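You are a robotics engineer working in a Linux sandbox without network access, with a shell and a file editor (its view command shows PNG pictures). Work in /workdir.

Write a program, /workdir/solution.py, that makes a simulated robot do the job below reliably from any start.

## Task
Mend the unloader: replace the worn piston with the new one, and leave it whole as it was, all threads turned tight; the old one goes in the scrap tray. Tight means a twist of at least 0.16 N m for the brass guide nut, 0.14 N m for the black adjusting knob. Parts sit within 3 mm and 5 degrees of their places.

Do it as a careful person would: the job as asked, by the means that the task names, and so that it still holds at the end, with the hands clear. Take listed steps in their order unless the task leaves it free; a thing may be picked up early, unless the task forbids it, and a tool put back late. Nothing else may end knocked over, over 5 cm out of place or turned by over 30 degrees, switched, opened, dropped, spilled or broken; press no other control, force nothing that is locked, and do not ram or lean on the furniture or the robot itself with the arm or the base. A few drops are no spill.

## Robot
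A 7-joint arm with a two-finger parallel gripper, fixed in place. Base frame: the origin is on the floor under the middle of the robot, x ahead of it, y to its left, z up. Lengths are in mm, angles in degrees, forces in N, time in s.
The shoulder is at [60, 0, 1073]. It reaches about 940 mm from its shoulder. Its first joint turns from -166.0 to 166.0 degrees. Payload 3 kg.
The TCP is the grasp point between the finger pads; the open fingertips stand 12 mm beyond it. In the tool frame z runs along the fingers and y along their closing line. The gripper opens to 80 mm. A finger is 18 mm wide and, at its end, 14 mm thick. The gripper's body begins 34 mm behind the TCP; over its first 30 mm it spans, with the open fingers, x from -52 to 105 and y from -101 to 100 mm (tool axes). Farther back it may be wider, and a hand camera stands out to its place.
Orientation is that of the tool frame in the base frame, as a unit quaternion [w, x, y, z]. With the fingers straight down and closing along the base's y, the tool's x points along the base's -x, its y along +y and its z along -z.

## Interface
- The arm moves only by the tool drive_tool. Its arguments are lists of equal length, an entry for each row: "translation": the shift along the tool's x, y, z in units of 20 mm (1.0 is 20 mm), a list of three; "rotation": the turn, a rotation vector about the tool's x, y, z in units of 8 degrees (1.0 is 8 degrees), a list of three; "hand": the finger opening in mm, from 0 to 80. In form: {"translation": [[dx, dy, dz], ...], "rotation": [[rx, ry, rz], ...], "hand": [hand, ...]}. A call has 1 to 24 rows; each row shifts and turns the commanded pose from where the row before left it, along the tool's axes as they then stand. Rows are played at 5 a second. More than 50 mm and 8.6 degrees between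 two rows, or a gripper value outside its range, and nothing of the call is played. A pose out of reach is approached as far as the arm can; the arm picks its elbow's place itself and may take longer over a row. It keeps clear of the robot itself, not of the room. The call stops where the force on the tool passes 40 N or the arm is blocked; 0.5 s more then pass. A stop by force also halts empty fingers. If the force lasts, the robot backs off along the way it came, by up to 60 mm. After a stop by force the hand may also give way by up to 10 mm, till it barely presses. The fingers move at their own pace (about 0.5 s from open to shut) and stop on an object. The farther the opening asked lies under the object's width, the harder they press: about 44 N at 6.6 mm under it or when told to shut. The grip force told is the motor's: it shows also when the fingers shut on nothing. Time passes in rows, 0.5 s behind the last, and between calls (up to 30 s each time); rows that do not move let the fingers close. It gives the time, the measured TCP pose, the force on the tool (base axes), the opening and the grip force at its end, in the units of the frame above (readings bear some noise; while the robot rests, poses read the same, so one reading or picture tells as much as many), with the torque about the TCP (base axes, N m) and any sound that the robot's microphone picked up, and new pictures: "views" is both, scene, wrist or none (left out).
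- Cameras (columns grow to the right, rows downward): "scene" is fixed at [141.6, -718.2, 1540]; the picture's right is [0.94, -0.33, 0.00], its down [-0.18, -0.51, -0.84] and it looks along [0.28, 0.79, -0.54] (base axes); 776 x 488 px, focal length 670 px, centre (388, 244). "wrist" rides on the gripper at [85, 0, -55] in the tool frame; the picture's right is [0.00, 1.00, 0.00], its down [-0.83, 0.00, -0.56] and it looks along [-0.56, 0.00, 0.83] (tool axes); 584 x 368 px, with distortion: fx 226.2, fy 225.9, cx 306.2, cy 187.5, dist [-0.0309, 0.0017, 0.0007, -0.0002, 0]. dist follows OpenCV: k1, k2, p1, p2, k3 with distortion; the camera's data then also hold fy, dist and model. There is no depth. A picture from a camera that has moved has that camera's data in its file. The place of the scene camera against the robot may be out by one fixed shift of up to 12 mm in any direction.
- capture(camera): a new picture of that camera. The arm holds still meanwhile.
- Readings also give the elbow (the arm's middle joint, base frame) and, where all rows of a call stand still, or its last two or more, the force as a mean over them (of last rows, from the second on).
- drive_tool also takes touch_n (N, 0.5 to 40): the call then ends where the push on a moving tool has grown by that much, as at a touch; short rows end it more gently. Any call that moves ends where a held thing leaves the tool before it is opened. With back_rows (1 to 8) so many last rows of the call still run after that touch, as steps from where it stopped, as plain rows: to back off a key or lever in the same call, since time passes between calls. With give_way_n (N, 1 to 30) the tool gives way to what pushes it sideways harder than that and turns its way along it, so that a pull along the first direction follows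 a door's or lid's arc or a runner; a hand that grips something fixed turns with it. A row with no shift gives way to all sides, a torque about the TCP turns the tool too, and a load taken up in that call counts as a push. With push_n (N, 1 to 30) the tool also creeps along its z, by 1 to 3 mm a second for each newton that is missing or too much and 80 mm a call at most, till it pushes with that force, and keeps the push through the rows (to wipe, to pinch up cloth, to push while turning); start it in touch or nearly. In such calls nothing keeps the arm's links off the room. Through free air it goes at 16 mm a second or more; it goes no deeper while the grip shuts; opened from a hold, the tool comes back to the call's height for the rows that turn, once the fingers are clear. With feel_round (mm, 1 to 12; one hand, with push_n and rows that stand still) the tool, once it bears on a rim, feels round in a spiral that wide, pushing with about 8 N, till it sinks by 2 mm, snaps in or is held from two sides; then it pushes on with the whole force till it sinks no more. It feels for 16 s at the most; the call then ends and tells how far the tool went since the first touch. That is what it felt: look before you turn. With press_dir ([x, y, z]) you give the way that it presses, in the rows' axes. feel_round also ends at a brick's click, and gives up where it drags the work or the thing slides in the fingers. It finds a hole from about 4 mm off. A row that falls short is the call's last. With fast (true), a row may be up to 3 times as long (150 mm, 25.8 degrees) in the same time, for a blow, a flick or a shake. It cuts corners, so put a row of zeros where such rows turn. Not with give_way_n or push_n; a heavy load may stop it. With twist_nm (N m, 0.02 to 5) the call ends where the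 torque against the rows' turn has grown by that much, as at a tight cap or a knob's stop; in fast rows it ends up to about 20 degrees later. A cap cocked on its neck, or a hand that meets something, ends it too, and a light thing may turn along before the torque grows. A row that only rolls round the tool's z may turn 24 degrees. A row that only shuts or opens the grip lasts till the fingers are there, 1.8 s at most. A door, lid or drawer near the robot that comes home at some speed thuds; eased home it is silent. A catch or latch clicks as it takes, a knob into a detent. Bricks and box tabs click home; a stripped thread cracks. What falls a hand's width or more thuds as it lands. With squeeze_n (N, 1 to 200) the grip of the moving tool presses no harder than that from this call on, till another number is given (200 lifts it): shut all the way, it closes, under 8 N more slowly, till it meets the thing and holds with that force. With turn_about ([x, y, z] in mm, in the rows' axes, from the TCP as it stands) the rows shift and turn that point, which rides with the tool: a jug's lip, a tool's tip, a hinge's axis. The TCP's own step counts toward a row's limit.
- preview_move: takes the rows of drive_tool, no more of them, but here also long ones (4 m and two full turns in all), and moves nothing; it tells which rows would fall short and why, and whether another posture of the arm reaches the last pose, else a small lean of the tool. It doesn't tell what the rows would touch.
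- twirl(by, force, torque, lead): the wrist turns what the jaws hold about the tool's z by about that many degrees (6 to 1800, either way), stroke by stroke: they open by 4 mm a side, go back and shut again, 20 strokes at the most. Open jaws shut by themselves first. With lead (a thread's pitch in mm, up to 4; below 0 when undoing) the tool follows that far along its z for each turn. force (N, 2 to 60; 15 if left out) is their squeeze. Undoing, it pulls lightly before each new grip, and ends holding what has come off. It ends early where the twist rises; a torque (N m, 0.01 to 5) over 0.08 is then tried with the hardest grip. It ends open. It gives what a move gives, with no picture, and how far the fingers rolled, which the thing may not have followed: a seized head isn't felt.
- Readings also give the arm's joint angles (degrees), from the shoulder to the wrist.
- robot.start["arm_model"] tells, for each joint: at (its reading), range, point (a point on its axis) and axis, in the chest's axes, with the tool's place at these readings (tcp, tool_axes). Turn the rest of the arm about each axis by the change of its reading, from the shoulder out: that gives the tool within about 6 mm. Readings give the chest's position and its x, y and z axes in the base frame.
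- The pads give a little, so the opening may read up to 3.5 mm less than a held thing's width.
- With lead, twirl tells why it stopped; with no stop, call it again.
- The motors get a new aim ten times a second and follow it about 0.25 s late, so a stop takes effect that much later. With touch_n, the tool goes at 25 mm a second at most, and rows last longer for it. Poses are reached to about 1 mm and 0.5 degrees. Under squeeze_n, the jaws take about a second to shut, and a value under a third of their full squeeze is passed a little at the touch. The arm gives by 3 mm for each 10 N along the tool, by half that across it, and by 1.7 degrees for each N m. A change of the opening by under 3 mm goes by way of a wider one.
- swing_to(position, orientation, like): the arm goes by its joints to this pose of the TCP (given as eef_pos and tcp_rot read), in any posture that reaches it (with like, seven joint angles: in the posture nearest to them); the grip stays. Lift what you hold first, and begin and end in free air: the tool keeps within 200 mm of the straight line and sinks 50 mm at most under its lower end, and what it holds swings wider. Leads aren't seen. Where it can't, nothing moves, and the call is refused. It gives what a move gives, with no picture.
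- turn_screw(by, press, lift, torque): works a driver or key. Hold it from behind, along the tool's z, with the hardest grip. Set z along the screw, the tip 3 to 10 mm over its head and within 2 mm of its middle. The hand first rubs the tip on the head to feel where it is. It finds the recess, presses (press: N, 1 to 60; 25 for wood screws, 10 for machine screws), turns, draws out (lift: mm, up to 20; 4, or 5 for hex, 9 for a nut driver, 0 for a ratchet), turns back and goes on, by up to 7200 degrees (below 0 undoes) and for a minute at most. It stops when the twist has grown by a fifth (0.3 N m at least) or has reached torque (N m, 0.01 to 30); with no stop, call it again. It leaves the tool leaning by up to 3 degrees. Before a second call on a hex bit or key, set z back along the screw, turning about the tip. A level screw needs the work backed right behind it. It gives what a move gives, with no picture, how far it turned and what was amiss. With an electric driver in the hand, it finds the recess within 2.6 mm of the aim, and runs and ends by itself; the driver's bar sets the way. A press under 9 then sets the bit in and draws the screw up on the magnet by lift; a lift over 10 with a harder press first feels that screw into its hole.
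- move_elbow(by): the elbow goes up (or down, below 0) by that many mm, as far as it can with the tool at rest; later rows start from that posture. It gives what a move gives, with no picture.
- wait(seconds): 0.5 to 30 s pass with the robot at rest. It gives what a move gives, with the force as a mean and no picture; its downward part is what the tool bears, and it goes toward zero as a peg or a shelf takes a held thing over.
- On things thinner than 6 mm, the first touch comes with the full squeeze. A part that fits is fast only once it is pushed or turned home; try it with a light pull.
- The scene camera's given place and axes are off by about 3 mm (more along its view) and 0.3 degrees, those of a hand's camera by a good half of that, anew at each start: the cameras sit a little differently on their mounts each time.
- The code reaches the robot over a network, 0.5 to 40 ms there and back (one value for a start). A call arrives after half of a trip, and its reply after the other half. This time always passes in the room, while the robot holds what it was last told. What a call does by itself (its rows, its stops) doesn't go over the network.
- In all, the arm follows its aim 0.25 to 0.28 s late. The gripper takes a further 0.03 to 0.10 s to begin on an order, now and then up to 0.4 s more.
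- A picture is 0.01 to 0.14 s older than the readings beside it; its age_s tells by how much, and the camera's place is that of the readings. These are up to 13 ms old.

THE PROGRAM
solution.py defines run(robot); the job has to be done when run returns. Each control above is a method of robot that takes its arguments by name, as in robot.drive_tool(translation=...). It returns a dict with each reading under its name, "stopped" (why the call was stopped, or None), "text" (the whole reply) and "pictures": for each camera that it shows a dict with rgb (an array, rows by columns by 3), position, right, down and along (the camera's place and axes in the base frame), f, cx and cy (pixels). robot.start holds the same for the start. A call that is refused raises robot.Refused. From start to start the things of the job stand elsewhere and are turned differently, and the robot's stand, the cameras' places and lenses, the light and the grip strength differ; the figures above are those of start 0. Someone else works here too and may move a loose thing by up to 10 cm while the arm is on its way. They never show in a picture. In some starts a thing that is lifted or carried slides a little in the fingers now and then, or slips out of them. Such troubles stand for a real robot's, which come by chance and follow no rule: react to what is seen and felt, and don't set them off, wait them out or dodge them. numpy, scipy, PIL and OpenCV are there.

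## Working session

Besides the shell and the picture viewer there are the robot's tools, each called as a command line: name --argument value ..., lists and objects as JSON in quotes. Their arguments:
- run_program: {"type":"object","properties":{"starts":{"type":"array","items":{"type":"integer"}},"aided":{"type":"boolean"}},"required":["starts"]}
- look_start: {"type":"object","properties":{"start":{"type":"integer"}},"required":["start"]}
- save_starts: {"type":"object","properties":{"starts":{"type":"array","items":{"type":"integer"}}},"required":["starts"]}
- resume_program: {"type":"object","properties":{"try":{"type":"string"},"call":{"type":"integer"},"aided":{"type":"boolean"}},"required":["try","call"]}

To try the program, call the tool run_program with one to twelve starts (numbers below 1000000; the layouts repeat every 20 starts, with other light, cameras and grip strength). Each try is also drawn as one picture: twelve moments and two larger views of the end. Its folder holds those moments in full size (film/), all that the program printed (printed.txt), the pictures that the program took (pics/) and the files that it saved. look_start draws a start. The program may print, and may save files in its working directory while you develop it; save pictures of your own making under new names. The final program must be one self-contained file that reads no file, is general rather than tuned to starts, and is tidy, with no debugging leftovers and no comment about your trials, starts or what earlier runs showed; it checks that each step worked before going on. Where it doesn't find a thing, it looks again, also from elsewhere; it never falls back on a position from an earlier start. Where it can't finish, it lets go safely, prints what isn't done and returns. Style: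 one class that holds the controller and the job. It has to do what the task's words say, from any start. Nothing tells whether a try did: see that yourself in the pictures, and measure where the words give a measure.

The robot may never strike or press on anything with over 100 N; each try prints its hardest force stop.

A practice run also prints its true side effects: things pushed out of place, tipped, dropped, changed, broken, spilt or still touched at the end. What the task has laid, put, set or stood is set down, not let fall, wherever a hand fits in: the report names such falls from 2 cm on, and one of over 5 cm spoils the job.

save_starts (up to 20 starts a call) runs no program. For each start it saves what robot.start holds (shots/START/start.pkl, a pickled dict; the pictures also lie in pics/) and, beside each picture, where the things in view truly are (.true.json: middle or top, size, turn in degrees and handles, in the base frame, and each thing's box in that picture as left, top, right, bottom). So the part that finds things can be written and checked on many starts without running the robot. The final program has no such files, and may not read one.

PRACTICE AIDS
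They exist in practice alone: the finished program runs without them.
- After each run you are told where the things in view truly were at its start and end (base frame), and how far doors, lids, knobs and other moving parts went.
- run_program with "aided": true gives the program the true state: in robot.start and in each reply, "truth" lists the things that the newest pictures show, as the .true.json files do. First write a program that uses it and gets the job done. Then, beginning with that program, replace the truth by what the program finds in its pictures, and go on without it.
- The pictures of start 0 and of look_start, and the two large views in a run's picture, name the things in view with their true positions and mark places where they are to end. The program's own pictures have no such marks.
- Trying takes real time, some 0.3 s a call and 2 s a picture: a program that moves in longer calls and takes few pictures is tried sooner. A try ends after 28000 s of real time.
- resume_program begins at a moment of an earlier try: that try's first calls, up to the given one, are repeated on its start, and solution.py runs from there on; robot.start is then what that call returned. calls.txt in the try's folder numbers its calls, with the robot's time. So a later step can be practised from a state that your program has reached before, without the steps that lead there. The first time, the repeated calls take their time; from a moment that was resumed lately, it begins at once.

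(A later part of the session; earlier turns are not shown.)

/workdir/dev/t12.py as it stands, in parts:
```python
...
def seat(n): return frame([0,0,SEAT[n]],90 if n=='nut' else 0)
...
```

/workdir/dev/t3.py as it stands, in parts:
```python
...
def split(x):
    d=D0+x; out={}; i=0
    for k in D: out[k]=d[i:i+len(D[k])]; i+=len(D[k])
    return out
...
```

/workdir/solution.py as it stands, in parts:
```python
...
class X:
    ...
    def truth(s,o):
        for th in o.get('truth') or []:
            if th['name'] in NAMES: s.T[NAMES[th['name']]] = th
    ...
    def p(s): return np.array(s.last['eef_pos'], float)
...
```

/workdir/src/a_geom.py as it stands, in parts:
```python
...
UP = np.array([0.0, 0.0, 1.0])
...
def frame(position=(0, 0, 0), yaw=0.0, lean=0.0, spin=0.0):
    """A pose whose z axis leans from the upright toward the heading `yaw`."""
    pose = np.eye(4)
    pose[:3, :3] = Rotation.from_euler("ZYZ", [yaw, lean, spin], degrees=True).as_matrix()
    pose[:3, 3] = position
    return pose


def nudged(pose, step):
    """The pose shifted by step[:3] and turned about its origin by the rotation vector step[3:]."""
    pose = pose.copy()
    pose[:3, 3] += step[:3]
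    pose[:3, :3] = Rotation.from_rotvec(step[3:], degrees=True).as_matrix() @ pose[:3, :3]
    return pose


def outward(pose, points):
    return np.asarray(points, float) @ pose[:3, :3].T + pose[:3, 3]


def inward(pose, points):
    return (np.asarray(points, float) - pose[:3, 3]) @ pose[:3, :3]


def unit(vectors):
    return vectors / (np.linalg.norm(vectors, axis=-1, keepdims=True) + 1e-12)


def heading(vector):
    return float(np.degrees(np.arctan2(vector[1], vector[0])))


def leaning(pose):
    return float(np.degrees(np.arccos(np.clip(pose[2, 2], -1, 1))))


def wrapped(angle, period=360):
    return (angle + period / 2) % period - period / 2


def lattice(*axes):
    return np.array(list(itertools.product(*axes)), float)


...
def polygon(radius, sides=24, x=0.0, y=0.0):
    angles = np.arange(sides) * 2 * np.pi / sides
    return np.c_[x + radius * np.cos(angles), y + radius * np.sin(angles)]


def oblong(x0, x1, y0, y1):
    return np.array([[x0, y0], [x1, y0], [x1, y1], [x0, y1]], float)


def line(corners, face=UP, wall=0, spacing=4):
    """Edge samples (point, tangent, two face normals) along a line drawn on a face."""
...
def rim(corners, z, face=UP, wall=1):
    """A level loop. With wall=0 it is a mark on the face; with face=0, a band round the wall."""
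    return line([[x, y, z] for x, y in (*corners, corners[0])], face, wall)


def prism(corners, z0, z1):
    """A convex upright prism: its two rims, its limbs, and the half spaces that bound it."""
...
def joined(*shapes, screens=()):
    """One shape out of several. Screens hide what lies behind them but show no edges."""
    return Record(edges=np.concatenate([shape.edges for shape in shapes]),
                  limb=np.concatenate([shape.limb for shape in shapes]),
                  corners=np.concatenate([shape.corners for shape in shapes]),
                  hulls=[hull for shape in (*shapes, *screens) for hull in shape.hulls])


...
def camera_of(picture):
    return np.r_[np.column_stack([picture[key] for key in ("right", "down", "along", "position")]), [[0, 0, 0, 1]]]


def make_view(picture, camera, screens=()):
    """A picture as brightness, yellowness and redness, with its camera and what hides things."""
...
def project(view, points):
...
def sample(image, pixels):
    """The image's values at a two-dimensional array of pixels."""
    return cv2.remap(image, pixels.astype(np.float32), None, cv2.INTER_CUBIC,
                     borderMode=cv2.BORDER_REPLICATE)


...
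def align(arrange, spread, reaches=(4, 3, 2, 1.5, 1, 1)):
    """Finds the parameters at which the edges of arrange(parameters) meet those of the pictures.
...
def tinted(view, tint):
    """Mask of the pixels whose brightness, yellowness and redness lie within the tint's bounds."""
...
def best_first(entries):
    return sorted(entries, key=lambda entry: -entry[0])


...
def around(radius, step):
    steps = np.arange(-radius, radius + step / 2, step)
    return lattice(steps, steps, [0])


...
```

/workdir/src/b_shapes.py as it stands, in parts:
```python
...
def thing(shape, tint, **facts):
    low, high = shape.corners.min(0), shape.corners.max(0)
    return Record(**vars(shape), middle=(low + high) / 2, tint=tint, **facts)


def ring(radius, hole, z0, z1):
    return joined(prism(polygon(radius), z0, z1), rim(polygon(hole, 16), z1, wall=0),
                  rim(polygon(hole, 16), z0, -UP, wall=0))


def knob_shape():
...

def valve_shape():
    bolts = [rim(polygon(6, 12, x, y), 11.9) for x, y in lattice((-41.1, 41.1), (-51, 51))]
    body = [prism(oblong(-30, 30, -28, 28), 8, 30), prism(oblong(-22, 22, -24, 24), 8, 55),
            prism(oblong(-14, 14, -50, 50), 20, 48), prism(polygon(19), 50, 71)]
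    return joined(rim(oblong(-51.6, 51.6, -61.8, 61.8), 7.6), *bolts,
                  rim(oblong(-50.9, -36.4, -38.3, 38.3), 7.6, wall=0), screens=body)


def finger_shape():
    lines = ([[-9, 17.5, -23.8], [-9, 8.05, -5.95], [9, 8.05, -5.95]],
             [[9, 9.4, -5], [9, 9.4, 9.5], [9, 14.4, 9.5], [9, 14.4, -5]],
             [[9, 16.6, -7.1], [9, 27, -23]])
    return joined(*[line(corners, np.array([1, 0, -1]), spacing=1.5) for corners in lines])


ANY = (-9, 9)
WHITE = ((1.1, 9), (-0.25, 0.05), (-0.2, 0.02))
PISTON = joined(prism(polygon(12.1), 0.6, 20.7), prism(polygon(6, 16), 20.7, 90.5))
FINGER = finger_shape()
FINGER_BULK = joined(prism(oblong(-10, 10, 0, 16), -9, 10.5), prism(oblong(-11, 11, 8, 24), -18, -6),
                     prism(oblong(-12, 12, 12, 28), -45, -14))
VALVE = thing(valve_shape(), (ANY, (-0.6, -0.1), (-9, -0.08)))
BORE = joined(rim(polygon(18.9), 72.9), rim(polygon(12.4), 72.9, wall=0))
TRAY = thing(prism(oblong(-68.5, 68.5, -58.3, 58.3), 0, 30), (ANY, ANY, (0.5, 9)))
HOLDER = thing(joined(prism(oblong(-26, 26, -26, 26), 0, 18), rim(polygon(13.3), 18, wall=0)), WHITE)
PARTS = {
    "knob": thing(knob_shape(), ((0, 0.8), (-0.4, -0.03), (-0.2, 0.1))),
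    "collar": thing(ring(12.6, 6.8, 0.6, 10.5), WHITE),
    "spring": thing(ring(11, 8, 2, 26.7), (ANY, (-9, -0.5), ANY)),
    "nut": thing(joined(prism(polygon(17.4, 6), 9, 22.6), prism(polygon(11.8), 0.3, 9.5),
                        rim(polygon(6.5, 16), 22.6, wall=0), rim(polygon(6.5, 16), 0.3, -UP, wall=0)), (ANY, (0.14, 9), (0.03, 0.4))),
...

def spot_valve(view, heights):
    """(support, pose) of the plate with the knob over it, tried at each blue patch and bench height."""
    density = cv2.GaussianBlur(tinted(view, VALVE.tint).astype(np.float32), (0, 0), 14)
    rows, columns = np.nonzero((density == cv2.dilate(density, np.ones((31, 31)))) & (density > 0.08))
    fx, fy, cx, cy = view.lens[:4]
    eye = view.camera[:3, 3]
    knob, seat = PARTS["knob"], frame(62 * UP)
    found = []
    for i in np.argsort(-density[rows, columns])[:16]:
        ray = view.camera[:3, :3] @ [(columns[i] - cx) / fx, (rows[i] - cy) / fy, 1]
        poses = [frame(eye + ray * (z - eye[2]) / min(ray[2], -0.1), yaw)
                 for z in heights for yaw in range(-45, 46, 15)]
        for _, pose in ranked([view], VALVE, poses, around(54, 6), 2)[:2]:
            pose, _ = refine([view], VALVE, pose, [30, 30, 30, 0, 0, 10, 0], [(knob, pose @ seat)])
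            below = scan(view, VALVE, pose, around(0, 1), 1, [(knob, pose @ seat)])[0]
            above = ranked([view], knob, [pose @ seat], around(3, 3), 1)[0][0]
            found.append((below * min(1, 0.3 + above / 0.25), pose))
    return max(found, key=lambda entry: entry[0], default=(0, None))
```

View /workdir/pics/v.png

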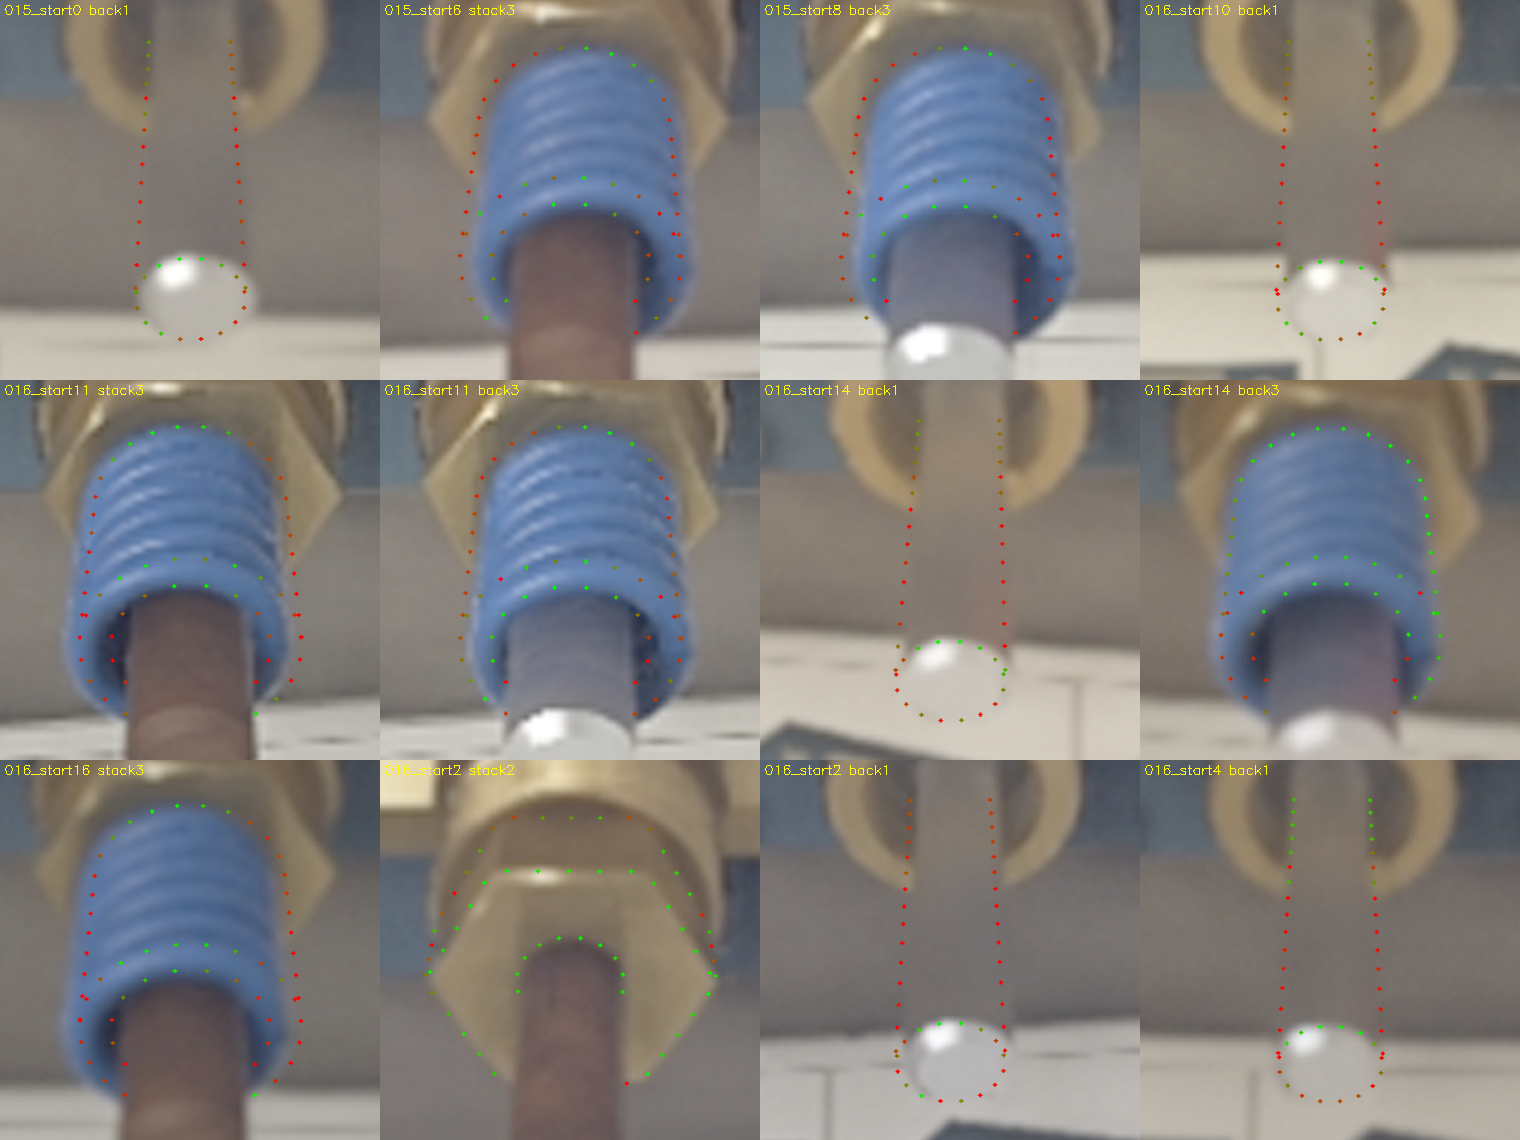

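```bash
cd /workdir; cp src/b_shapes.py dev/b_shapes_old.py
python - <<'E'
s=open('src/b_shapes.py').read()
head=s[:s.index('def valve_shape')]
finger=s[s.index('def finger_shape'):s.index('ANY = ')]
spot=s[s.index('def spot_valve'):]
new=head+'''def valve_shape():
    bolts = [rim(polygon(6, 12, x, y), 11.5) for x, y in lattice((-41.1, 41.1), (-51, 51))]
    body = [prism(oblong(-51, 51, -61, 61), 0, 7), prism(oblong(-30, 30, -28, 28), 0, 30),
            prism(oblong(-22, 22, -24, 24), 0, 55), prism(oblong(-14, 14, -50, 50), 20, 48),
            prism(polygon(19), 0, 71)]
    return joined(rim(oblong(-51.6, 51.6, -61.8, 61.8), 7.2), *bolts,
                  rim(oblong(-50.9, -36.4, -38.3, 38.3), 7.2, wall=0), screens=body)


def tray_shape():
    walls = [oblong(-68, -64, -58, 58), oblong(64, 68, -58, 58), oblong(-68, 68, -58, -54), oblong(-68, 68, 54, 58)]
    tray = prism(oblong(-68.5, 68.5, -58.3, 58.3), 0, 30)
    tray.hulls = joined(*[prism(wall, 0, 30) for wall in walls]).hulls
    return tray


def leaflet_shape():
    border = line([[0, -210, 320], [0, -210, 0], [0, 210, 0], [0, 210, 320]], np.array([-1, 0, 0]))
    return joined(border, screens=[prism(oblong(0, 150, -210, 210), -100, 320)])


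def nut_shape():
    return joined(prism(polygon(17.4, 6), 9, 22.6), prism(polygon(11.8), 0.3, 9.5),
                  rim(polygon(6.5, 16), 22.6, wall=0), rim(polygon(6.5, 16), 0.3, -UP, wall=0))


'''+finger+'''def part(shape, tint, seat, width, grip, waist, squeeze, flats=0, reversible=False):
    """A loose part. Its foot sits at `seat` in the valve; it is held at `grip` upright, else at `waist`.

    Threaded parts have a flat every `flats` degrees.
    """
    return thing(shape, tint, seat=frame(seat * UP), width=width, grip=grip, waist=waist,
                 squeeze=squeeze, flats=flats, reversible=reversible)


ANY = (-9, 9)
WHITE = ((1.1, 9), (-0.25, 0.05), (-0.2, 0.02))
PAPER = ((1.1, 9), (-0.25, 0.15), (-0.2, 0.1))
BLACK = ((0, 0.8), (-0.4, -0.03), (-0.2, 0.1))
STEEL = ((0.9, 9), (-0.25, 0.1), (-0.3, 0.1))
BROWN = ((0, 1.3), (-0.08, 0.35), (0.06, 0.5))
BRASS = (ANY, (0.14, 9), (0.03, 0.4))
SLATE = (ANY, (-0.6, -0.1), (-9, -0.08))
BLUE = (ANY, (-9, -0.5), ANY)
RED = (ANY, ANY, (0.5, 9))

PISTON = joined(prism(polygon(12.1), 0.6, 20.7), prism(polygon(6, 16), 20.7, 90.5))
FINGER = finger_shape()
FINGER_BULK = joined(prism(oblong(-10, 10, 0, 16), -9, 10.5), prism(oblong(-11, 11, 8, 24), -18, -6),
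                     prism(oblong(-12, 12, 12, 28), -45, -14))
THINGS = {
    "valve": thing(valve_shape(), SLATE),
    "leaflet": thing(leaflet_shape(), PAPER),
    "tray": thing(tray_shape(), RED),
    "holder": thing(joined(prism(oblong(-26, 26, -26, 26), 0, 18), rim(polygon(13.3), 18, wall=0)), WHITE),
    "knob": part(knob_shape(), BLACK, seat=62, width=51, grip=66, waist=66, squeeze=35, flats=45),
    "collar": part(ring(12.6, 6.8, 0.6, 10.5), WHITE, seat=117, width=25, grip=14.5, waist=6, squeeze=25,
                   reversible=True),
    "spring": part(ring(11, 8, 2, 26.7), BLUE, seat=89, width=22, grip=17, waist=18, squeeze=25,
                   reversible=True),
    "nut": part(nut_shape(), BRASS, seat=66, width=30, grip=29, waist=18, squeeze=35, flats=60),
    "worn piston": part(PISTON, BROWN, seat=40, width=12, grip=74, waist=60, squeeze=40),
    "new piston": part(PISTON, STEEL, seat=40, width=12, grip=74, waist=60, squeeze=40),
}
VALVE, KNOB = THINGS["valve"], THINGS["knob"]


def rested(shape, pose):
    """The pose shifted so that the shape rests on the bench with its middle over the origin."""
    x, y, _ = outward(pose, shape.middle)
    return frame([-x, -y, -outward(pose, shape.corners)[:, 2].min()]) @ pose


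def postures(shape):
    """The ways in which a part can stand or lie on the bench."""
    leans = (0,) if shape.reversible else (0, 180)
    standing = [frame(yaw=yaw, lean=lean) for lean in leans for yaw in range(0, shape.flats or 1, 15)]
    lying = [frame(yaw=yaw, lean=90, spin=shape.flats / 2) for yaw in range(0, 180 * len(leans), 10)]
    return [rested(shape, pose) for pose in standing + lying]


def on_valve(pose):
    return np.hypot(*pose[:2, 3]) < 5 and leaning(pose) < 10


'''+spot.replace('    knob, seat = PARTS["knob"], frame(62 * UP)\n','').replace('(knob, pose @ seat)','(KNOB, pose @ KNOB.seat)').replace('knob, [pose @ seat]','KNOB, [pose @ KNOB.seat]')
open('src/b_shapes.py','w').write(new)
s=open('src/a_geom.py').read()
s+='''

def changed(view, earlier):
    """Mask of what differs between two views from one place."""
    return cv2.blur(np.linalg.norm(view.colour - earlier.colour, axis=2), (3, 3)) > 0.15


def cluttered(view, spots):
    """Which spots of the bench the view shows to have something on them."""
    contrast = cv2.morphologyEx(cv2.blur(view.colour, (3, 3)), cv2.MORPH_GRADIENT, np.ones((5, 5)))
    pixels = project(view, np.asarray(spots)[:, None] + around(30, 2))
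    return (np.linalg.norm(sample(contrast, pixels), axis=2) > 0.2).any(1)
'''
open('src/a_geom.py','w').write(s)
E
cat > src/c_hand.py <<'E'


# ---------------------------------------------------------------- the hand

def hand_pose(station):
    """The tool's pose at a station: x, y, z, yaw, and a tilt that lifts the camera."""
    return frame(station[:3], station[3], 180 + station[4])


def station_of(pose):
    yaw = wrapped(heading(pose[:3, 1]) - 160) + 70
    return np.array([*pose[:3, 3], yaw, np.degrees(np.arcsin(pose[2, 0]))])


def raised(station, height):
    return np.add(station, [0, 0, height, 0, 0])


def path(start, goal, pace, rate):
    """Tool poses from one station to another, at most `pace` mm and `rate` degrees apart."""
    way = np.subtract(goal, start)
    count = int(max(np.linalg.norm(way[:3]) / pace, np.linalg.norm(way[3:]) / rate)) + 2
    return np.array([hand_pose(station) for station in np.linspace(start, goal, count)])


def rows_along(poses, opening):
    steps = np.linalg.inv(poses[:-1]) @ poses[1:]
    turns = Rotation.from_matrix(steps[:, :3, :3]).as_rotvec(degrees=True)
    return dict(translation=(steps[:, :3, 3] / 20).round(6).tolist(), rotation=(turns / 8).round(6).tolist(),
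                hand=[float(opening)] * len(steps))


def cloud(*spans, spacing=9):
    return lattice(*[np.linspace(low, high, (high - low) // spacing + 2) for low, high in spans])


FINGER_POINTS = np.concatenate([cloud((-9, 9), (0, 14), (-7, 12)), cloud((-10, 10), (8, 27), (-34, -18))])
BODY_POINTS = np.concatenate([
    cloud((-21, 21), (-101, 101), (-50, -34)), cloud((-32, 32), (-101, 101), (-100, -60), spacing=14),
    cloud((-54, -30), (-30, 30), (-80, -41)), cloud((78, 100), (-15, 15), (-60, -44)),
    cloud((30, 115), (-15, 15), (-90, -60)), cloud((-60, 60), (-60, 60), (-300, -110), spacing=24)])


def hand_points(opening):
    finger = FINGER_POINTS + [0, opening / 2, 0]
    return np.concatenate([finger, finger * [1, -1, 1], BODY_POINTS])


def clear_of(points, things, margin):
    """Whether the points keep the margin from all of the (shape, pose) things."""
    return all((inward(pose, points) @ hull[:, :3].T - hull[:, 3]).max(1).min() > margin
               for shape, pose in things for hull in shape.hulls)
E
cat > src/d_job.py <<'E'


# ---------------------------------------------------------------- the job

BENCH_HEIGHTS = range(560, 961, 50)
OVERVIEW = (-90, -40, 280, 0, 0)
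LOOKOUTS = ((-130, -40, 250, 0, 0), (-130, -260, 250, 0, 0), (50, -80, 230, 90, 0),
            (0, 20, 230, 170, 0), (-130, 150, 250, 0, 0))
BENCH_SPOTS = lattice((-120, -150), range(-340, 121, 20), [0])
TRAY_SPOTS = lattice((0, -25, 25), (0, -20, 20), [4])
FEELING = np.concatenate([[[0, 0]], polygon(1, 6), polygon(2, 10), polygon(3, 12)])
THREAD_ANGLE, THREAD_DEPTH = 1080, 4.5
TIGHT_NM = 0.25
ATTEMPTS = 10


class UnloaderRepair:
    """Drives the arm and mends the valve. A step that goes wrong raises RuntimeError and is tried again.

    Once the valve is found, all places are in its frame: the origin is on the bench under its
    axis, and x points away from its label.
    """

    def __init__(self, robot):
        self.robot = robot
        self.reply = robot.start
        self.origin = np.eye(4)
        self.aim = self.tool
        self.mount = np.linalg.inv(self.tool) @ camera_of(robot.start["pictures"]["wrist"])
        self.opening = 80
        self.held = None
        self.grasp = np.eye(4)
        self.places = {}
        self.first_views = []
        self.spots = BENCH_SPOTS
        self.engaged = {"knob": THREAD_ANGLE, "nut": THREAD_ANGLE}
        self.stroke_starts = {}
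        self.fitted = set()

    # ------------------------------------------------------------ moving

    @property
    def tool(self):
        w, x, y, z = self.reply["tcp_rot"]
        pose = frame(self.reply["eef_pos"])
        pose[:3, :3] = Rotation.from_quat([x, y, z, w]).as_matrix()
        return np.linalg.inv(self.origin) @ pose

    @property
    def station(self):
        return station_of(self.aim)

    def rebase(self, pose):
        self.origin = self.origin @ pose
        self.aim = np.linalg.inv(pose) @ self.aim

    def drive(self, poses, **options):
        """Plays tool poses as rows, and notices when the held part is lost."""
        self.reply = self.robot.drive_tool(**rows_along(np.array([self.aim, *poses]), self.opening), **options)
        if self.reply["stopped"] or not np.allclose(poses[-1], self.aim):
            self.track_aim(poses[-1])
        if self.held and (self.reply["finger_force"] < 3 or not self.grips(self.held)):
            name, self.held = self.held, None
            self.reply = self.robot.wait(seconds=3)
            raise RuntimeError(f"the {name} slipped out of the fingers")

    def track_aim(self, asked):
        """Follows the commanded pose: readings scatter round it, but a large error means that it was reset."""
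        give = np.array(self.reply["force"]) @ self.origin[:3, :3] * [0.15, 0.15, 0.3]
        turn = Rotation.from_matrix(self.tool[:3, :3] @ asked[:3, :3].T).as_rotvec(degrees=True)
        error = np.r_[self.tool[:3, 3] - give - asked[:3, 3], turn]
        self.aim = nudged(asked, error * np.where(abs(error) > np.repeat([1.5, 0.5], 3), 1, 0.2))

    def move(self, goal, pace=40, rate=8, **options):
        """Goes straight to a station, and tells whether nothing stopped it."""
        poses = path(self.station, goal, pace, rate)
        for batch in np.array_split(poses, (len(poses) + 23) // 24):
            self.drive(batch, **options)
            if self.reply["stopped"]:
                return False
        return True

    def reaches(self, goal):
        poses = np.array([self.aim, *path(self.station, goal, 100, 15)])
        return "short" not in self.robot.preview_move(**rows_along(poses, self.opening))["text"]

    def load_points(self):
        """The hand and what it holds, in the tool's frame."""
        if not self.held:
            return hand_points(self.opening)
        shape = THINGS[self.held]
        return np.r_[hand_points(shape.width + 20), outward(self.grasp, shape.corners)]

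    def travel(self, goal):
        """Rises over everything on the bench, then goes across to above the goal."""
        start = self.station
        skyline = max([94] + [outward(pose, shape.corners)[:, 2].max() for shape, pose in self.others("leaflet")])
        hang = max(pose[2, 3] - outward(pose, self.load_points())[:, 2].min() for pose in path(start, goal, 500, 15))
        level = skyline + 12 + hang
        gently = dict(pace=5, touch_n=10)
        remote = max(np.hypot(*start[:2]), np.hypot(*goal[:2])) > 370
        rising = gently if self.held or remote else dict(pace=25)
        crossing = gently if remote else dict(pace=15 if self.held else 40)
        if start[2] < level - 2 and not self.move(raised(start, level - start[2]), **rising):
            raise RuntimeError("the hand is caught on its way up")
        if not self.move(raised(goal, max(level - goal[2], 0)), **crossing):
            raise RuntimeError("the hand's way is blocked")

    def lower(self, goal, creep=8):
        """Comes down to a station, the last `creep` mm slowly, till it touches. Gives the height left."""
        if self.station[2] < goal[2] + creep or self.move(raised(goal, creep), pace=5, touch_n=4):
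            self.move(goal, pace=1.5, touch_n=4)
        return self.tool[2, 3] - goal[2]

    def open_fingers(self, opening):
        self.held, self.opening = None, min(opening, 80)
        self.drive([self.aim])

    def grips(self, name):
        return 0.4 < self.reply["gripper_width"] / THINGS[name].width < 1.4

    def close_fingers(self, name):
        self.opening = 0
        self.drive([self.aim] * 2, squeeze_n=THINGS[name].squeeze)
        if not self.grips(name):
            raise RuntimeError(f"the fingers missed the {name}")

    # ------------------------------------------------------------ looking

    def look(self):
        self.drive([self.aim], views="wrist")
        finger = frame([0, self.reply["gripper_width"] / 2, 0])
        screens = [(FINGER_BULK, self.tool @ np.diag([1, side, 1, 1]) @ finger) for side in (1, -1)]
        return make_view(self.reply["pictures"]["wrist"], self.tool @ self.mount, screens)

    def look_from(self, station):
        self.travel(station)
        if not self.held and self.opening < 80:
            self.open_fingers(80)
        return self.look()

    def others(self, name):
        """(shape, pose) of what is known to stand on the bench, but for the named thing."""
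        return [(THINGS[other], pose) for other, pose in self.places.items() if other not in (name, self.held)]

    def room_views(self):
        scene = self.robot.start["pictures"]["scene"]
        height = self.station[2]
        yield make_view(scene, camera_of(scene))
        for y in (400, 200, 0, -200, -400):
            yield self.look_from([350, y, height, 0, 0])

    def find_valve(self):
        for view in self.room_views():
            support, pose = spot_valve(view, BENCH_HEIGHTS)
            if support > 0.2:
                x, y, z = outward(pose, OVERVIEW[:3])
                view = self.look_from([x, y, max(z, self.station[2]), heading(pose[:, 0]), 0])
                support, pose = spot_valve(view, pose[2, 3] + np.array([-50, 0, 50]))
                if support > 0.35:
                    self.rebase(pose)
                    self.places = {name: THINGS[name].seat for name in ("knob", "collar", "spring", "nut", "worn piston")}
                    self.places["valve"] = np.eye(4)
                    return True
        raise RuntimeError("the valve is not to be seen")

    def calibrate(self):
        """Fits the valve's place and the camera's seat on the hand together, to views from all round."""
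        stations = [OVERVIEW] + [(0, 0, 178, yaw, 0) for yaw in (-22.5, 67.5, 157.5)]
        views = [self.look_from(station) for station in stations]

        def arrange(values):
            valve = frame(values[:3], values[3])
            knob = valve @ KNOB.seat @ frame(yaw=values[4])
            items = []
            for view in views:
                seated = Record(**{**vars(view), "camera": view.camera @ nudged(np.eye(4), values[5:]), "screens": []})
                items += [(seated, VALVE, valve, [(KNOB, knob), *view.screens]), (seated, KNOB, knob, view.screens)]
                items += [(seated, FINGER, pose, []) for _, pose in view.screens]
            return items

        values, match = align(arrange, [10, 10, 10, 5, 10, 3, 3, 5, 0.3, 0.3, 0.3], (6, 5, 4, 3, 2, 2, 1.5, 1, 1))
        self.rebase(frame(values[:3], values[3]))
        self.mount = self.mount @ nudged(np.eye(4), values[5:])
        return match > 0.6

    def survey(self):
        """Notes how the bench looks before any part is on it, and finds what stands there."""
        self.first_views = [self.look_from(station) for station in LOOKOUTS]
        slopes = [frame([130, 0, 0], yaw, 35) for yaw in range(-20, 21, 2)]
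        shifts = lattice(range(-70, 71, 3), range(-200, 201, 5), [0])
        support, pose = ranked(self.first_views[:1], THINGS["leaflet"], slopes, shifts, 2)[0]
        if support > 0.3:
            self.places["leaflet"] = pose
        self.find_fixture("tray")
        self.find_fixture("holder")
        self.places["new piston"] = self.places["holder"] @ frame(4 * UP)
        return True

    def find_fixture(self, name):
        shape, turns = THINGS[name], [frame(yaw=yaw) for yaw in range(0, 180, 6)]
        for station in LOOKOUTS:
            view = self.look_from(station)
            for support, pose in search(view, shape, turns, tinted(view, shape.tint), self.others(name)):
                if support > 0.38:
                    self.places[name] = pose
                    return
        raise RuntimeError(f"the {name} is not to be seen")

    def sight(self, name, pose, view):
        """Tells whether the view shows the thing near that pose, and if so notes its exact place."""
        shape, screens, stacked = THINGS[name], self.others(name), on_valve(pose)
        spins = [pose @ frame(yaw=spin) for spin in ((0, 15, 30, -15) if name in self.engaged else (0,))]
        if stacked:
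            shifts, spread = lattice([0], [0], np.arange(-3, 9) + shape.seat[2, 3] - pose[2, 3]), [0.1, 0.1, 3]
        else:
            shifts, spread = around(12, 1.5), [4, 4, 0]
        _, pose = ranked([view], shape, spins, shifts, 1, screens)[0]
        pose, _ = refine([view], shape, pose, [*spread, 0, 0, 10, 0], screens)
        support = scan(view, shape, pose, around(0, 1), 1, screens)[0]
        mirror_like = stacked and shape.tint is STEEL
        if support < (0.1 if mirror_like else 0.22):
            return False
        self.places[name] = pose
        return True

    def locate(self, name):
        """Finds a part: where it was last, on the valve, or wherever the bench has changed."""
        shape = THINGS[name]
        for yaw, pose in itertools.product((0, 60), (self.places[name], shape.seat)):
            if self.sight(name, pose, self.look_from([*outward(pose, shape.middle), yaw, 0])):
                return self.places[name]
        for station, earlier in zip(LOOKOUTS, self.first_views):
            view = self.look_from(station)
            mask = tinted(view, shape.tint) & changed(view, earlier)
            for support, pose in search(view, shape, postures(shape), mask, self.others(name), [earlier])[:1]:
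                if support > 0.15 and self.study(name, outward(pose, shape.middle), view):
                    return self.places[name]
        raise RuntimeError(f"the {name} is not to be seen")

    def study(self, name, point, glimpse):
        """Looks from three sides at a part glimpsed near a point, to tell how it stands or lies."""
        shape, screens = THINGS[name], self.others(name)
        x, y, _ = point
        views = [self.look_from([min(x, 90), y, 0, yaw, 0]) for yaw in (130, 45, -40)]
        ray = glimpse.camera[:3, 3] - point
        shifts = np.concatenate([around(8, 2) + ray * height / ray[2] for height in range(0, 60, 4)])
        fits = []
        for _, pose in ranked(views, shape, frame([x, y, 0]) @ postures(shape), shifts, 2, screens)[:8]:
            fits.append(refine(views, shape, pose, [5, 5, 5, 20, 20, 20, 20], screens)[0])
        support, pose = ranked(views, shape, fits, around(0, 1), 1, screens)[0]
        if support < 0.22:
            return False
        if shape.reversible and pose[:3, 2] @ [-1, 0.5, 2] < 0:
            pose = pose @ frame(2 * shape.middle, lean=180)
        if leaning(pose) < 6:
            pose = frame(outward(pose, shape.middle) - shape.middle, heading(pose[:, 0]))
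        self.places[name] = pose
        return True

    def has_slid(self, view):
        """Tells whether the held part has moved in the fingers, and if so notes how it is held now."""
        shape, axes, expected = THINGS[self.held], self.tool[:3, :3], self.tool @ self.grasp
        swung = [self.tool @ frame(lean=lean) @ self.grasp for lean in range(-24, 25, 3)]
        shifts = lattice(range(-10, 11), [0], range(-6, 17)) @ axes.T
        starts = (expected, ranked([view], shape, swung, shifts, 1)[0][1])
        fits = [refine([view], shape, start, [3, 0.3, 3, 0, 6, 0, 0], axes=axes) for start in starts]
        pose, match = fits[fits[1][1] > fits[0][1] + 0.1]
        drift = np.linalg.norm(outward(pose, shape.corners) - outward(expected, shape.corners), axis=1).max()
        if drift < 1.6 or match < 0.4:
            return False
        self.grasp = np.linalg.inv(self.tool) @ pose
        return True

    # ------------------------------------------------------------ picking up and setting down

    def plan_grasp(self, name):
        """The station and opening that leave a part straightest in the hand, of those that have room."""
        shape, pose = THINGS[name], self.places[name]
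        axis, floor = pose[:3, 2], max(outward(pose, shape.corners)[:, 2].min(), 0)
        point = outward(pose, UP * (shape.grip if leaning(pose) < 6 else shape.waist))
        if abs(axis[2]) < 0.98:
            first, step = heading(axis), 15
        else:
            first, step = (heading(pose[:, 0]) + shape.flats / 2, shape.flats) if shape.flats else (0, 15)
        options = []
        for turn, tilt, room in lattice(range(0, 360, step), range(-30, 46, 15), (20, 8)):
            yaw = wrapped(first + turn - 70) + 70
            hand = hand_pose([*point, yaw, tilt])
            slant, skew = np.degrees(np.arccos(np.clip([-hand[:3, 2] @ axis, hand[:3, 1] @ axis], -1, 1)))
            if -50 < yaw < 185 and abs(wrapped(skew, 90)) < 32:
                cost = slant + 0.2 * abs(tilt) + 2 * abs(wrapped(skew, 90)) + 0.05 * abs(yaw) - room
                options.append((-cost, yaw, tilt, shape.width + room))
        for _, yaw, tilt, opening in best_first(options):
            station = np.array([*point, yaw, tilt])
            points = outward(hand_pose(station), hand_points(opening))
            lift = max(floor + 1.5 - points[:, 2].min(), 0)
            if clear_of(points + lift * UP, self.others(None), 1.5) and self.reaches(raised(station, lift)):
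                return raised(station, lift), opening
        raise RuntimeError(f"the hand has no room at the {name}")

    def pick_up(self, name):
        shape = THINGS[name]
        if on_valve(self.places[name]):
            return self.pick_off_valve(name)
        station, opening = self.plan_grasp(name)
        self.travel(station)
        self.open_fingers(opening)
        top = outward(self.places[name], shape.corners)[:, 2].max()
        for height, creep in ((top + 26 - station[2], 0), (0, 8)):
            if self.lower(raised(station, height), creep) > 3:
                raise RuntimeError(f"something is in the way of the {name}")
            before = self.places[name]
            if not self.sight(name, before, self.look()):
                raise RuntimeError(f"the {name} is no longer where it was")
            station[:2] += (outward(self.places[name], shape.middle) - outward(before, shape.middle))[:2]
        if self.reply["force"][2] > 2 or np.linalg.norm(station - self.station) > 1.5:
            self.move([*station[:2], self.station[2] + 0.5, *station[3:]], pace=2, touch_n=4)
        grasp = np.linalg.inv(self.tool) @ self.places[name]
        self.close_fingers(name)
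        self.held, self.grasp = name, squared(shape, grasp)

    def pick_off_valve(self, name):
        shape, pose = THINGS[name], self.places[name]
        yaw = (heading(pose[:, 0]) + shape.flats / 2 + 45) % shape.flats - 45 if shape.flats else 0
        station = [0, 0, shape.seat[2, 3] + shape.grip, yaw, 0]
        self.travel(station)
        self.open_fingers(shape.width + 20)
        if self.lower(station, 10) > 6:
            raise RuntimeError(f"something is in the way of the {name}")
        self.fitted.discard(name)
        foot = shape.seat
        if shape.flats:
            self.stroke_starts[name] = np.array([0, 0, self.tool[2, 3] + 1, yaw, 0])
            self.unscrew(name)
        else:
            self.close_fingers(name)
            self.held, self.grasp = name, np.linalg.inv(self.tool) @ foot

    def placing(self, spot, yaw, tilt):
        """The station at which the held part rests on a spot."""
        hand = rested(THINGS[self.held], hand_pose([0, 0, 0, yaw, tilt]) @ self.grasp) @ np.linalg.inv(self.grasp)
        return np.array([*(hand[:3, 3] + spot), yaw, tilt])

    def plan_set_down(self):
        """The spot and station that leave the held part nearest to upright, of those that have room."""
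        scrap = self.held == "worn piston"
        spots = outward(self.places["tray"], TRAY_SPOTS) if scrap else self.spots
        home = spots[0] if scrap else [BENCH_SPOTS[0, 0], 0, 0]
        options = []
        for yaw, tilt in lattice(range(-45, 181, 45), range(-50, 51, 5)):
            station = self.placing([0, 0, 0], yaw, tilt)
            points = outward(hand_pose(station), self.load_points())
            pose = hand_pose(station) @ self.grasp
            askew = abs(wrapped(leaning(pose), 90))
            if askew < 22 and points[:, 2].min() > -3:
                cost = 20 * (leaning(pose) + askew) + abs(tilt) + abs(yaw) + 300 * pose[0, 2]
                options += [(-cost - abs(spot - home) @ [4, 1, 0], spot, station, points) for spot in spots]
        for _, spot, station, points in best_first(options):
            station = station + [*spot, 0, 0]
            if clear_of(points + spot, self.others(None), 4 if scrap else 20) and self.reaches(station):
                return spot, station
        raise RuntimeError(f"there is no room to set the {self.held} down")

    def spot_is_free(self, spot, view):
        if self.held == "worn piston":
            if self.sight("tray", self.places["tray"], view):
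                return True
            self.find_fixture("tray")
        elif not cluttered(view, [spot])[0]:
            return True
        self.spots = self.spots[np.linalg.norm(self.spots - spot, axis=1) > 35]
        return False

    def set_down(self):
        """Sets the held part down: the worn piston in the tray, any other on a bare spot of the bench."""
        name = self.held
        spot, station = self.plan_set_down()
        view = self.look_from(station)
        if self.has_slid(view) or not self.spot_is_free(spot, view):
            return
        if not 2 < self.lower(raised(station, -10), 16) < 18:
            self.spots = self.spots[np.linalg.norm(self.spots - spot, axis=1) > 35]
            raise RuntimeError(f"the {name} does not come to rest where it should")
        self.places[name] = frame(spot) @ rested(THINGS[name], settled(self.tool @ self.grasp))
        self.open_fingers(THINGS[name].width + 20)

    def insert(self):
        """Lowers the held part to its seat or thread, feeling round wherever it catches on a rim."""
        shape = THINGS[self.held]
        yaw = self.stroke_starts[self.held][3] + 180 if shape.flats else 0
        self.has_slid(self.look_from([0, 0, 0, yaw, 0]))
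        tilt = np.degrees(np.arctan2(self.grasp[0, 2], -self.grasp[2, 2]))
        depth, slack = (THREAD_DEPTH, 4) if shape.flats else (0, 2.5)
        for x, y in FEELING:
            goal = self.placing([x, y, shape.seat[2, 3] + depth - 4], yaw, tilt)
            self.move([*goal[:2], self.station[2] + 2, yaw, tilt], pace=3)
            if self.lower(goal, 120) < 4 + slack:
                return
        raise RuntimeError(f"the {self.held} does not go in")

    # ------------------------------------------------------------ threads

    def turn(self, angle, rise, rate, **options):
        """Turns the hand about the valve's axis, and tells whether nothing stopped it."""
        station = self.station
        return self.move([*outward(frame(rise * UP, angle), station[:3]), station[3] + angle, 0], rate=rate, **options)

    def regrip(self, name, turn):
        """Takes hold of a threaded part anew, at that angle from where its strokes begin."""
        if not self.opening:
            self.open_fingers(THINGS[name].width + 15)
        goal = self.stroke_starts[name] + [0, 0, 0, turn, 0]
        self.move([*goal[:3], self.station[3], 0], pace=3)
        self.move([*self.station[:3], *goal[3:]], rate=22)
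        self.close_fingers(name)

    def comes_free(self, name):
        """Pulls lightly on a threaded part, and holds it from then on if it follows."""
        shape, start = THINGS[name], self.station
        foot = frame([0, 0, shape.seat[2, 3] + THREAD_DEPTH], start[3] + shape.flats / 2)
        grasp = np.linalg.inv(self.tool) @ foot
        if any(self.move(raised(start, 7), pace=1.5, touch_n=8) for _ in range(2)):
            self.held, self.grasp, self.engaged[name] = name, grasp, 0
        else:
            self.move(start)
        return self.held == name

    def unscrew(self, name):
        first = self.stroke_starts[name][3]
        self.regrip(name, 0)
        while self.engaged[name] > 0 or not self.comes_free(name):
            if self.engaged[name] < -THREAD_ANGLE:
                raise RuntimeError(f"the {name} does not come off")
            if self.station[3] > first + 175:
                self.regrip(name, self.station[3] - first - 180)
            angle = min(self.engaged[name] - 20, 180)
            if angle > 0:
                self.turn(angle, angle * THREAD_DEPTH / THREAD_ANGLE, 21)
            else:
                angle = 25
                self.turn(angle, 1.5, 2.5, twist_nm=0.25)
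            self.engaged[name] -= angle

    def screw_on(self, name):
        first = self.stroke_starts[name][3]
        self.held = None
        if abs(self.station[4]) > 0.5 or np.hypot(*self.station[:2]) > 1.5:
            self.regrip(name, 180)
        self.turn(-180, 0, 16, push_n=5, twist_nm=TIGHT_NM)
        self.engaged[name] = first + 180 - self.station[3]
        if self.comes_free(name):
            raise RuntimeError(f"the {name}'s thread has not caught")
        stops = 0
        while stops < 2:
            if self.engaged[name] > THREAD_ANGLE + 360:
                raise RuntimeError(f"the {name} does not come tight")
            if self.station[3] < first + (5 if self.engaged[name] < THREAD_ANGLE - 90 else -10):
                self.regrip(name, self.station[3] - first + 180)
            yaw = self.station[3]
            angle = min(THREAD_ANGLE - 30 - self.engaged[name], yaw - first)
            if angle > 4 and not stops:
                free = self.turn(-angle, -angle * THREAD_DEPTH / THREAD_ANGLE, 21, twist_nm=TIGHT_NM)
            else:
                free = self.turn(-14, 0, 0.7, twist_nm=TIGHT_NM)
            self.engaged[name] += yaw - self.station[3]
            stops = 0 if free else stops + 1
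        if self.engaged[name] < THREAD_ANGLE - 120:
            raise RuntimeError(f"the {name} jams before it is home")

    # ------------------------------------------------------------ the steps

    def take_off(self, name):
        """Tells whether the part stands on the bench, or if worn is in the tray; if not, takes it there."""
        pose = self.locate(name)
        corners = outward(pose, THINGS[name].corners)
        if name == "worn piston":
            done = (abs(inward(self.places["tray"], corners)[:, :2]) < [68, 58]).all()
        else:
            done = leaning(pose) < 6 and corners[:, 2].min() < 2.5
        if not done:
            self.pick_up(name)
        return done

    def put_on(self, name):
        """Tells whether the part is seen to sit in the valve after being fitted; if not, fits it."""
        shape, pose = THINGS[name], self.locate(name)
        if name in self.fitted and on_valve(pose) and pose[2, 3] < shape.seat[2, 3] + 3:
            return True
        self.pick_up(name)
        if leaning(self.grasp) > 174:
            self.insert()
            self.places[name] = shape.seat
            if shape.flats:
                self.screw_on(name)
            self.open_fingers(shape.width + 20)
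            self.fitted.add(name)
        return False

    def let_go(self):
        if not self.opening:
            self.open_fingers(self.reply["gripper_width"] + 15)

    def persist(self, step, *arguments):
        """Repeats a step till it finds its work done. What is left in the hand is set down first."""
        for _ in range(ATTEMPTS):
            try:
                if self.held:
                    self.set_down()
                if not self.held:
                    self.let_go()
                    if step(*arguments):
                        return True
            except (RuntimeError, self.robot.Refused) as setback:
                print(f"Setback: {setback}")
        return False

    def withdraw(self):
        self.travel(OVERVIEW if self.places else self.station)
        return True

    def mend(self):
        steps = [("find the valve", self.find_valve), ("measure its place", self.calibrate),
                 ("find the tray and the new piston", self.survey)]
        steps += [(f"take off the {name}", self.take_off, name)
                  for name in ("knob", "collar", "spring", "nut", "worn piston")]
        steps += [(f"fit the {name}", self.put_on, name) for name in ("new piston", "nut", "spring", "collar", "knob")]
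        steps += [("see that the worn piston is in the tray", self.take_off, "worn piston")]
        while steps and self.persist(*steps[0][1:]):
            steps.pop(0)
        if not self.persist(self.withdraw) and self.held:
            self.lower([*self.station[:2], 0, *self.station[3:]])
            self.let_go()
            self.persist(self.withdraw)
        print("Not done: " + "; ".join(step[0] for step in steps) if steps else "The unloader is mended.")


def run(robot):
    UnloaderRepair(robot).mend()
E
cat >> src/c_hand.py <<'E'


def squared(shape, grasp):
    """A part's pose in the tool's frame once the closing fingers have centred it and turned it square to them."""
    axis = grasp[:3, 2]
    by_its_ends = abs(axis[1]) > 0.7
    pivot = shape.middle if by_its_ends else UP * inward(grasp, [0, 0, 0])[2]
    pose = swung(grasp @ frame(pivot), axis * ([0, 1, 0] if by_its_ends else [1, 0, 1]))
    pose[1, 3] = 0
    return pose @ frame(-pivot)
E
python - <<'E'
s=open('/workdir/src/a_geom.py').read()
s=s.replace('''def wrapped(''','''def swung(pose, direction):
    """The pose turned by the shortest way, of less than a right angle, till its z axis has that direction."""
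    normal = np.cross(pose[:3, 2], unit(direction))
    return nudged(pose, [0, 0, 0, *(unit(normal) * np.degrees(np.arcsin(np.linalg.norm(normal))))])


def settled(pose):
    """The pose tipped to stand or to lie, whichever is nearer."""
    return swung(pose, pose[:3, 2] * (UP if abs(pose[2, 2]) > 0.7 else 1 - UP))


def wrapped(''')
open('/workdir/src/a_geom.py','w').write(s)
E
cat > src/0_head.py <<'E'
"""Mends an unloader valve: strips it, scraps the worn piston, fits the new one and screws it together.

Things are found by fitting the edges of their known shapes to the pictures. Every step begins by
looking for its part, so a part that was moved or has slipped is found, stood up and fetched again.
"""
E
cat > dev/spy.py <<'E'


# ======== dev instrumentation
import pickle as _pk, time as _tm, builtins as _bi, traceback as _tb
np.set_printoptions(suppress=True, precision=1, linewidth=200)
_f = open('log.txt', 'w'); _S = Record(job=None, truth={}, n=0, depth=0, calls=0)
_NAMES = {'new piston':'new piston','worn piston':'worn piston','black adjusting knob':'knob','blue spring':'spring','white thrust collar':'collar','brass guide nut':'nut','scrap':'tray'}
def _log(*a):
    _bi.print('%4.0f' % _S.job.reply['time_s'] + ' ' * _S.depth, *a, file=_f); _f.flush()
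def print(*a):
    _log('PRINT', *a); _bi.print(*a)
def _pose(n, p):
    m = outward(p, THINGS[n].middle); return f"{m} lean {leaning(p):.0f} hd {heading(p[:,2] if 6<leaning(p)<174 else p[:,0]):.0f}"
def _true(n):
    t = _S.truth.get(n)
    return f"TRUE {inward(_S.job.origin, t.get('centre', t.get('top')))} tilt {t.get('tilt')} yaw {t.get('yaw')}" if t else ''
def _fmt(v):
    if isinstance(v, Record): return 'view'
    if isinstance(v, np.ndarray) and v.shape == (4, 4): return f"P{v[:3,3]}"
    if isinstance(v, (list, tuple)): return '(' + ','.join(_fmt(x) for x in v) + ')'
    if isinstance(v, float): return '%.1f' % v
    return str(v)
def _wrap(name, enter=False):
    fn = getattr(UnloaderRepair, name, None)
    if fn is None: return
    def w(self, *a, **k):
        if enter: _log('>', name, *map(_fmt, a), 'call', _S.calls)
        _S.depth += 1; t = _tm.process_time()
        try: r = fn(self, *a, **k)
        finally: _S.depth -= 1
        x = ''
        if name in ('sight', 'study', 'find_fixture'): x = 's=%.2f ' % _S.support + _pose(a[0], self.places[a[0]]) + ' ' + _true(a[0])
        if name == 'has_slid': x = 'm=%.2f ' % _S.match + _pose(self.held, self.tool @ self.grasp) + ' fit ' + _pose(self.held, _S.fit) + ' ' + _true(self.held)
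        if name in ('lower', 'turn', 'close_fingers', 'comes_free'): x = f"{station_of(self.tool)} F{self.reply['force']} Tz{self.reply['torque'][2]} w{self.reply['gripper_width']} g{self.reply['finger_force']}"
        if name == 'calibrate': x = f"{self.origin[:3,3]} {heading(self.origin[:,0]):.2f} {self.mount[:3,3]} " + _true('knob')
        if not enter or x: _log(name, *map(_fmt, a), '->', _fmt(r), x, '[%.0fs]' % (_tm.process_time() - t) if _tm.process_time() - t > 3 else '')
        return r
    setattr(UnloaderRepair, name, w)
for _n in 'sight study find_fixture has_slid lower turn close_fingers comes_free calibrate plan_grasp plan_set_down spot_is_free plan_drag'.split(): _wrap(_n)
for _n in 'take_off put_on pick_up set_down insert screw_on unscrew drag'.split(): _wrap(_n, True)
_scan, _ranked, _refine, _search, _spot = scan, ranked, refine, search, spot_valve
def scan(*a, **k):
    r = _scan(*a, **k); _S.support = r.max(); return r
def ranked(*a, **k):
    r = _ranked(*a, **k); _S.support = r[0][0] if r else 0; return r
def refine(*a, **k):
    r = _refine(*a, **k); _S.fit, _S.match = r; return r
def search(view, shape, *a, **k):
    t = _tm.process_time(); r = _search(view, shape, *a, **k)
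    _log('search', [(round(float(s), 2), outward(p, shape.middle).round().tolist(), round(leaning(p))) for s, p in r[:4]], '%.0fs' % (_tm.process_time() - t)); return r
def spot_valve(*a):
    r = _spot(*a); _log('spot_valve %.2f' % r[0], _fmt(r[1])); return r
_look = UnloaderRepair.look
def _look2(self):
    v = _look(self); _S.n += 1
    _pk.dump(dict(rgb=self.reply['pictures']['wrist']['rgb'], lens=v.lens, camera=v.camera, tool=self.tool, w=self.reply['gripper_width'], places=self.places, held=self.held, grasp=self.grasp, origin=self.origin, truth=_S.truth), open('v%03d.pkl' % _S.n, 'wb'))
    _log('look', _S.n, station_of(self.tool)); return v
UnloaderRepair.look = _look2
class _Robot:
    def __init__(s, r): s.r = r; s.start = r.start; s.Refused = r.Refused; s.seen = set()
    def __getattr__(s, n):
        def f(**k):
            if n == 'drive_tool': k = _tamper(s.r, k)
            o = getattr(s.r, n)(**k); _S.calls += 1
            for t in o.get('truth') or []:
                if t['name'] in _NAMES: _S.truth[_NAMES[t['name']]] = t
            e = [l for l in o['text'].split('\n') if l.split(':')[0] not in ('time_s','eef_pos','tcp_rot','force','mean force','torque','gripper_width','finger_force','joint angles','elbow','chest position','chest axes','pictures','truth','stops so far',"joints allow a turn about the tool's z of")]
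            e = ' | '.join(e)
            if e and 'as was asked' not in e and 'amount asked' not in e and (n != 'preview_move' or e not in s.seen): _log('  *', n, e[:300])
            s.seen.add(e)
            return o
        return f
def _tamper(r, k): return k
def run(robot):
    _S.job = UnloaderRepair(_Robot(robot))
    try: _S.job.mend()
    except Exception: _log(_tb.format_exc()); raise
E
cat > dev/build.sh <<'E'
#!/bin/sh
# usage: dev/build.sh [extra dev files...]
cd /workdir; cat src/0_head.py src/a_geom.py src/b_shapes.py src/c_hand.py src/d_job.py "$@" > solution.py; python -m py_compile solution.py; wc -l solution.py
E
chmod +x dev/build.sh; dev/build.sh dev/spy.py; df -h /workdir | tail -1; du -sh runs
```

```text
1154 solution.py
/dev/vda        252G  2.5G   79G   3% /
1.1G	runs
```

run_program --starts '[26,23]' --aided true

```text
start 26: the program ran to its end; ended at 488 s after 268 calls; force stops 0; side effects: none; picture: runs/019_start26/film.png
truly, at the start (base frame, mm): new piston middle [710.0, 160.0, 772.0], turned -90.0 degrees; black adjusting knob middle [690.0, 350.0, 823.0], turned -90.0 degrees; scrap top [679.0, 539.0, 726.0], turned -77.0 degrees; brass hose nipple middle [520.0, -112.0, 739.0], turned -50.0 degrees; brass hose union middle [660.0, -144.0, 737.0], turned -110.0 degrees
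truly, at the end (base frame, mm): new piston middle [710.0, 160.0, 772.0], turned -90.0 degrees; blue spring middle [569.0, 240.0, 736.0], turned -3.0 degrees; white thrust collar middle [570.0, 190.0, 727.0], turned -90.0 degrees; brass guide nut middle [570.0, 449.0, 733.0], turned -165.0 degrees; black adjusting knob middle [571.0, 350.0, 761.0], turned 112.0 degrees; worn piston middle [661.0, 535.0, 772.0], turned -90.0 degrees; scrap top [679.0, 539.0, 726.0], turned -77.0 degrees; scrap tray middle [679.0, 539.0, 737.0], turned -77.0 degrees; unloader leaflet middle [894.0, 435.0, 855.0], turned -87.0 degrees
Setback: the hand has no room at the new piston
Setback: the hand has no room at the new piston
Setback: the hand has no room at the new piston
Setback: the hand has no room at the new piston
Setback: the hand has no room at the new piston
Setback: the hand has no room at the new piston
Setback: the hand has no room at the new piston
Setback: the hand has no room at the new piston
Setback: the hand has no room at the new piston
Setback: the hand has no room at the new piston
Not done: fit the new piston; fit the nut; fit the spring; fit the collar; fit the knob; see that the worn piston is in the tray

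start 23: the program ran to its end; ended at 772 s after 420 calls; force stops 0; side effects: none; picture: runs/019_start23/film.png
truly, at the start (base frame, mm): new piston middle [610.0, 160.0, 772.0], turned -90.0 degrees; black adjusting knob middle [590.0, 350.0, 823.0], turned -90.0 degrees; scrap top [500.0, 554.0, 726.0], turned -124.0 degrees
truly, at the end (base frame, mm): black adjusting knob middle [590.0, 350.0, 823.0], turned -90.0 degrees; worn piston middle [502.0, 555.0, 772.0], turned -90.0 degrees; scrap top [500.0, 554.0, 726.0], turned -124.0 degrees; unloader leaflet middle [789.0, 434.0, 855.0], turned -93.0 degrees; scrap tray middle [500.0, 554.0, 737.0], turned -124.0 degrees
Setback: the spring is no longer where it was
The unloader is mended.
```

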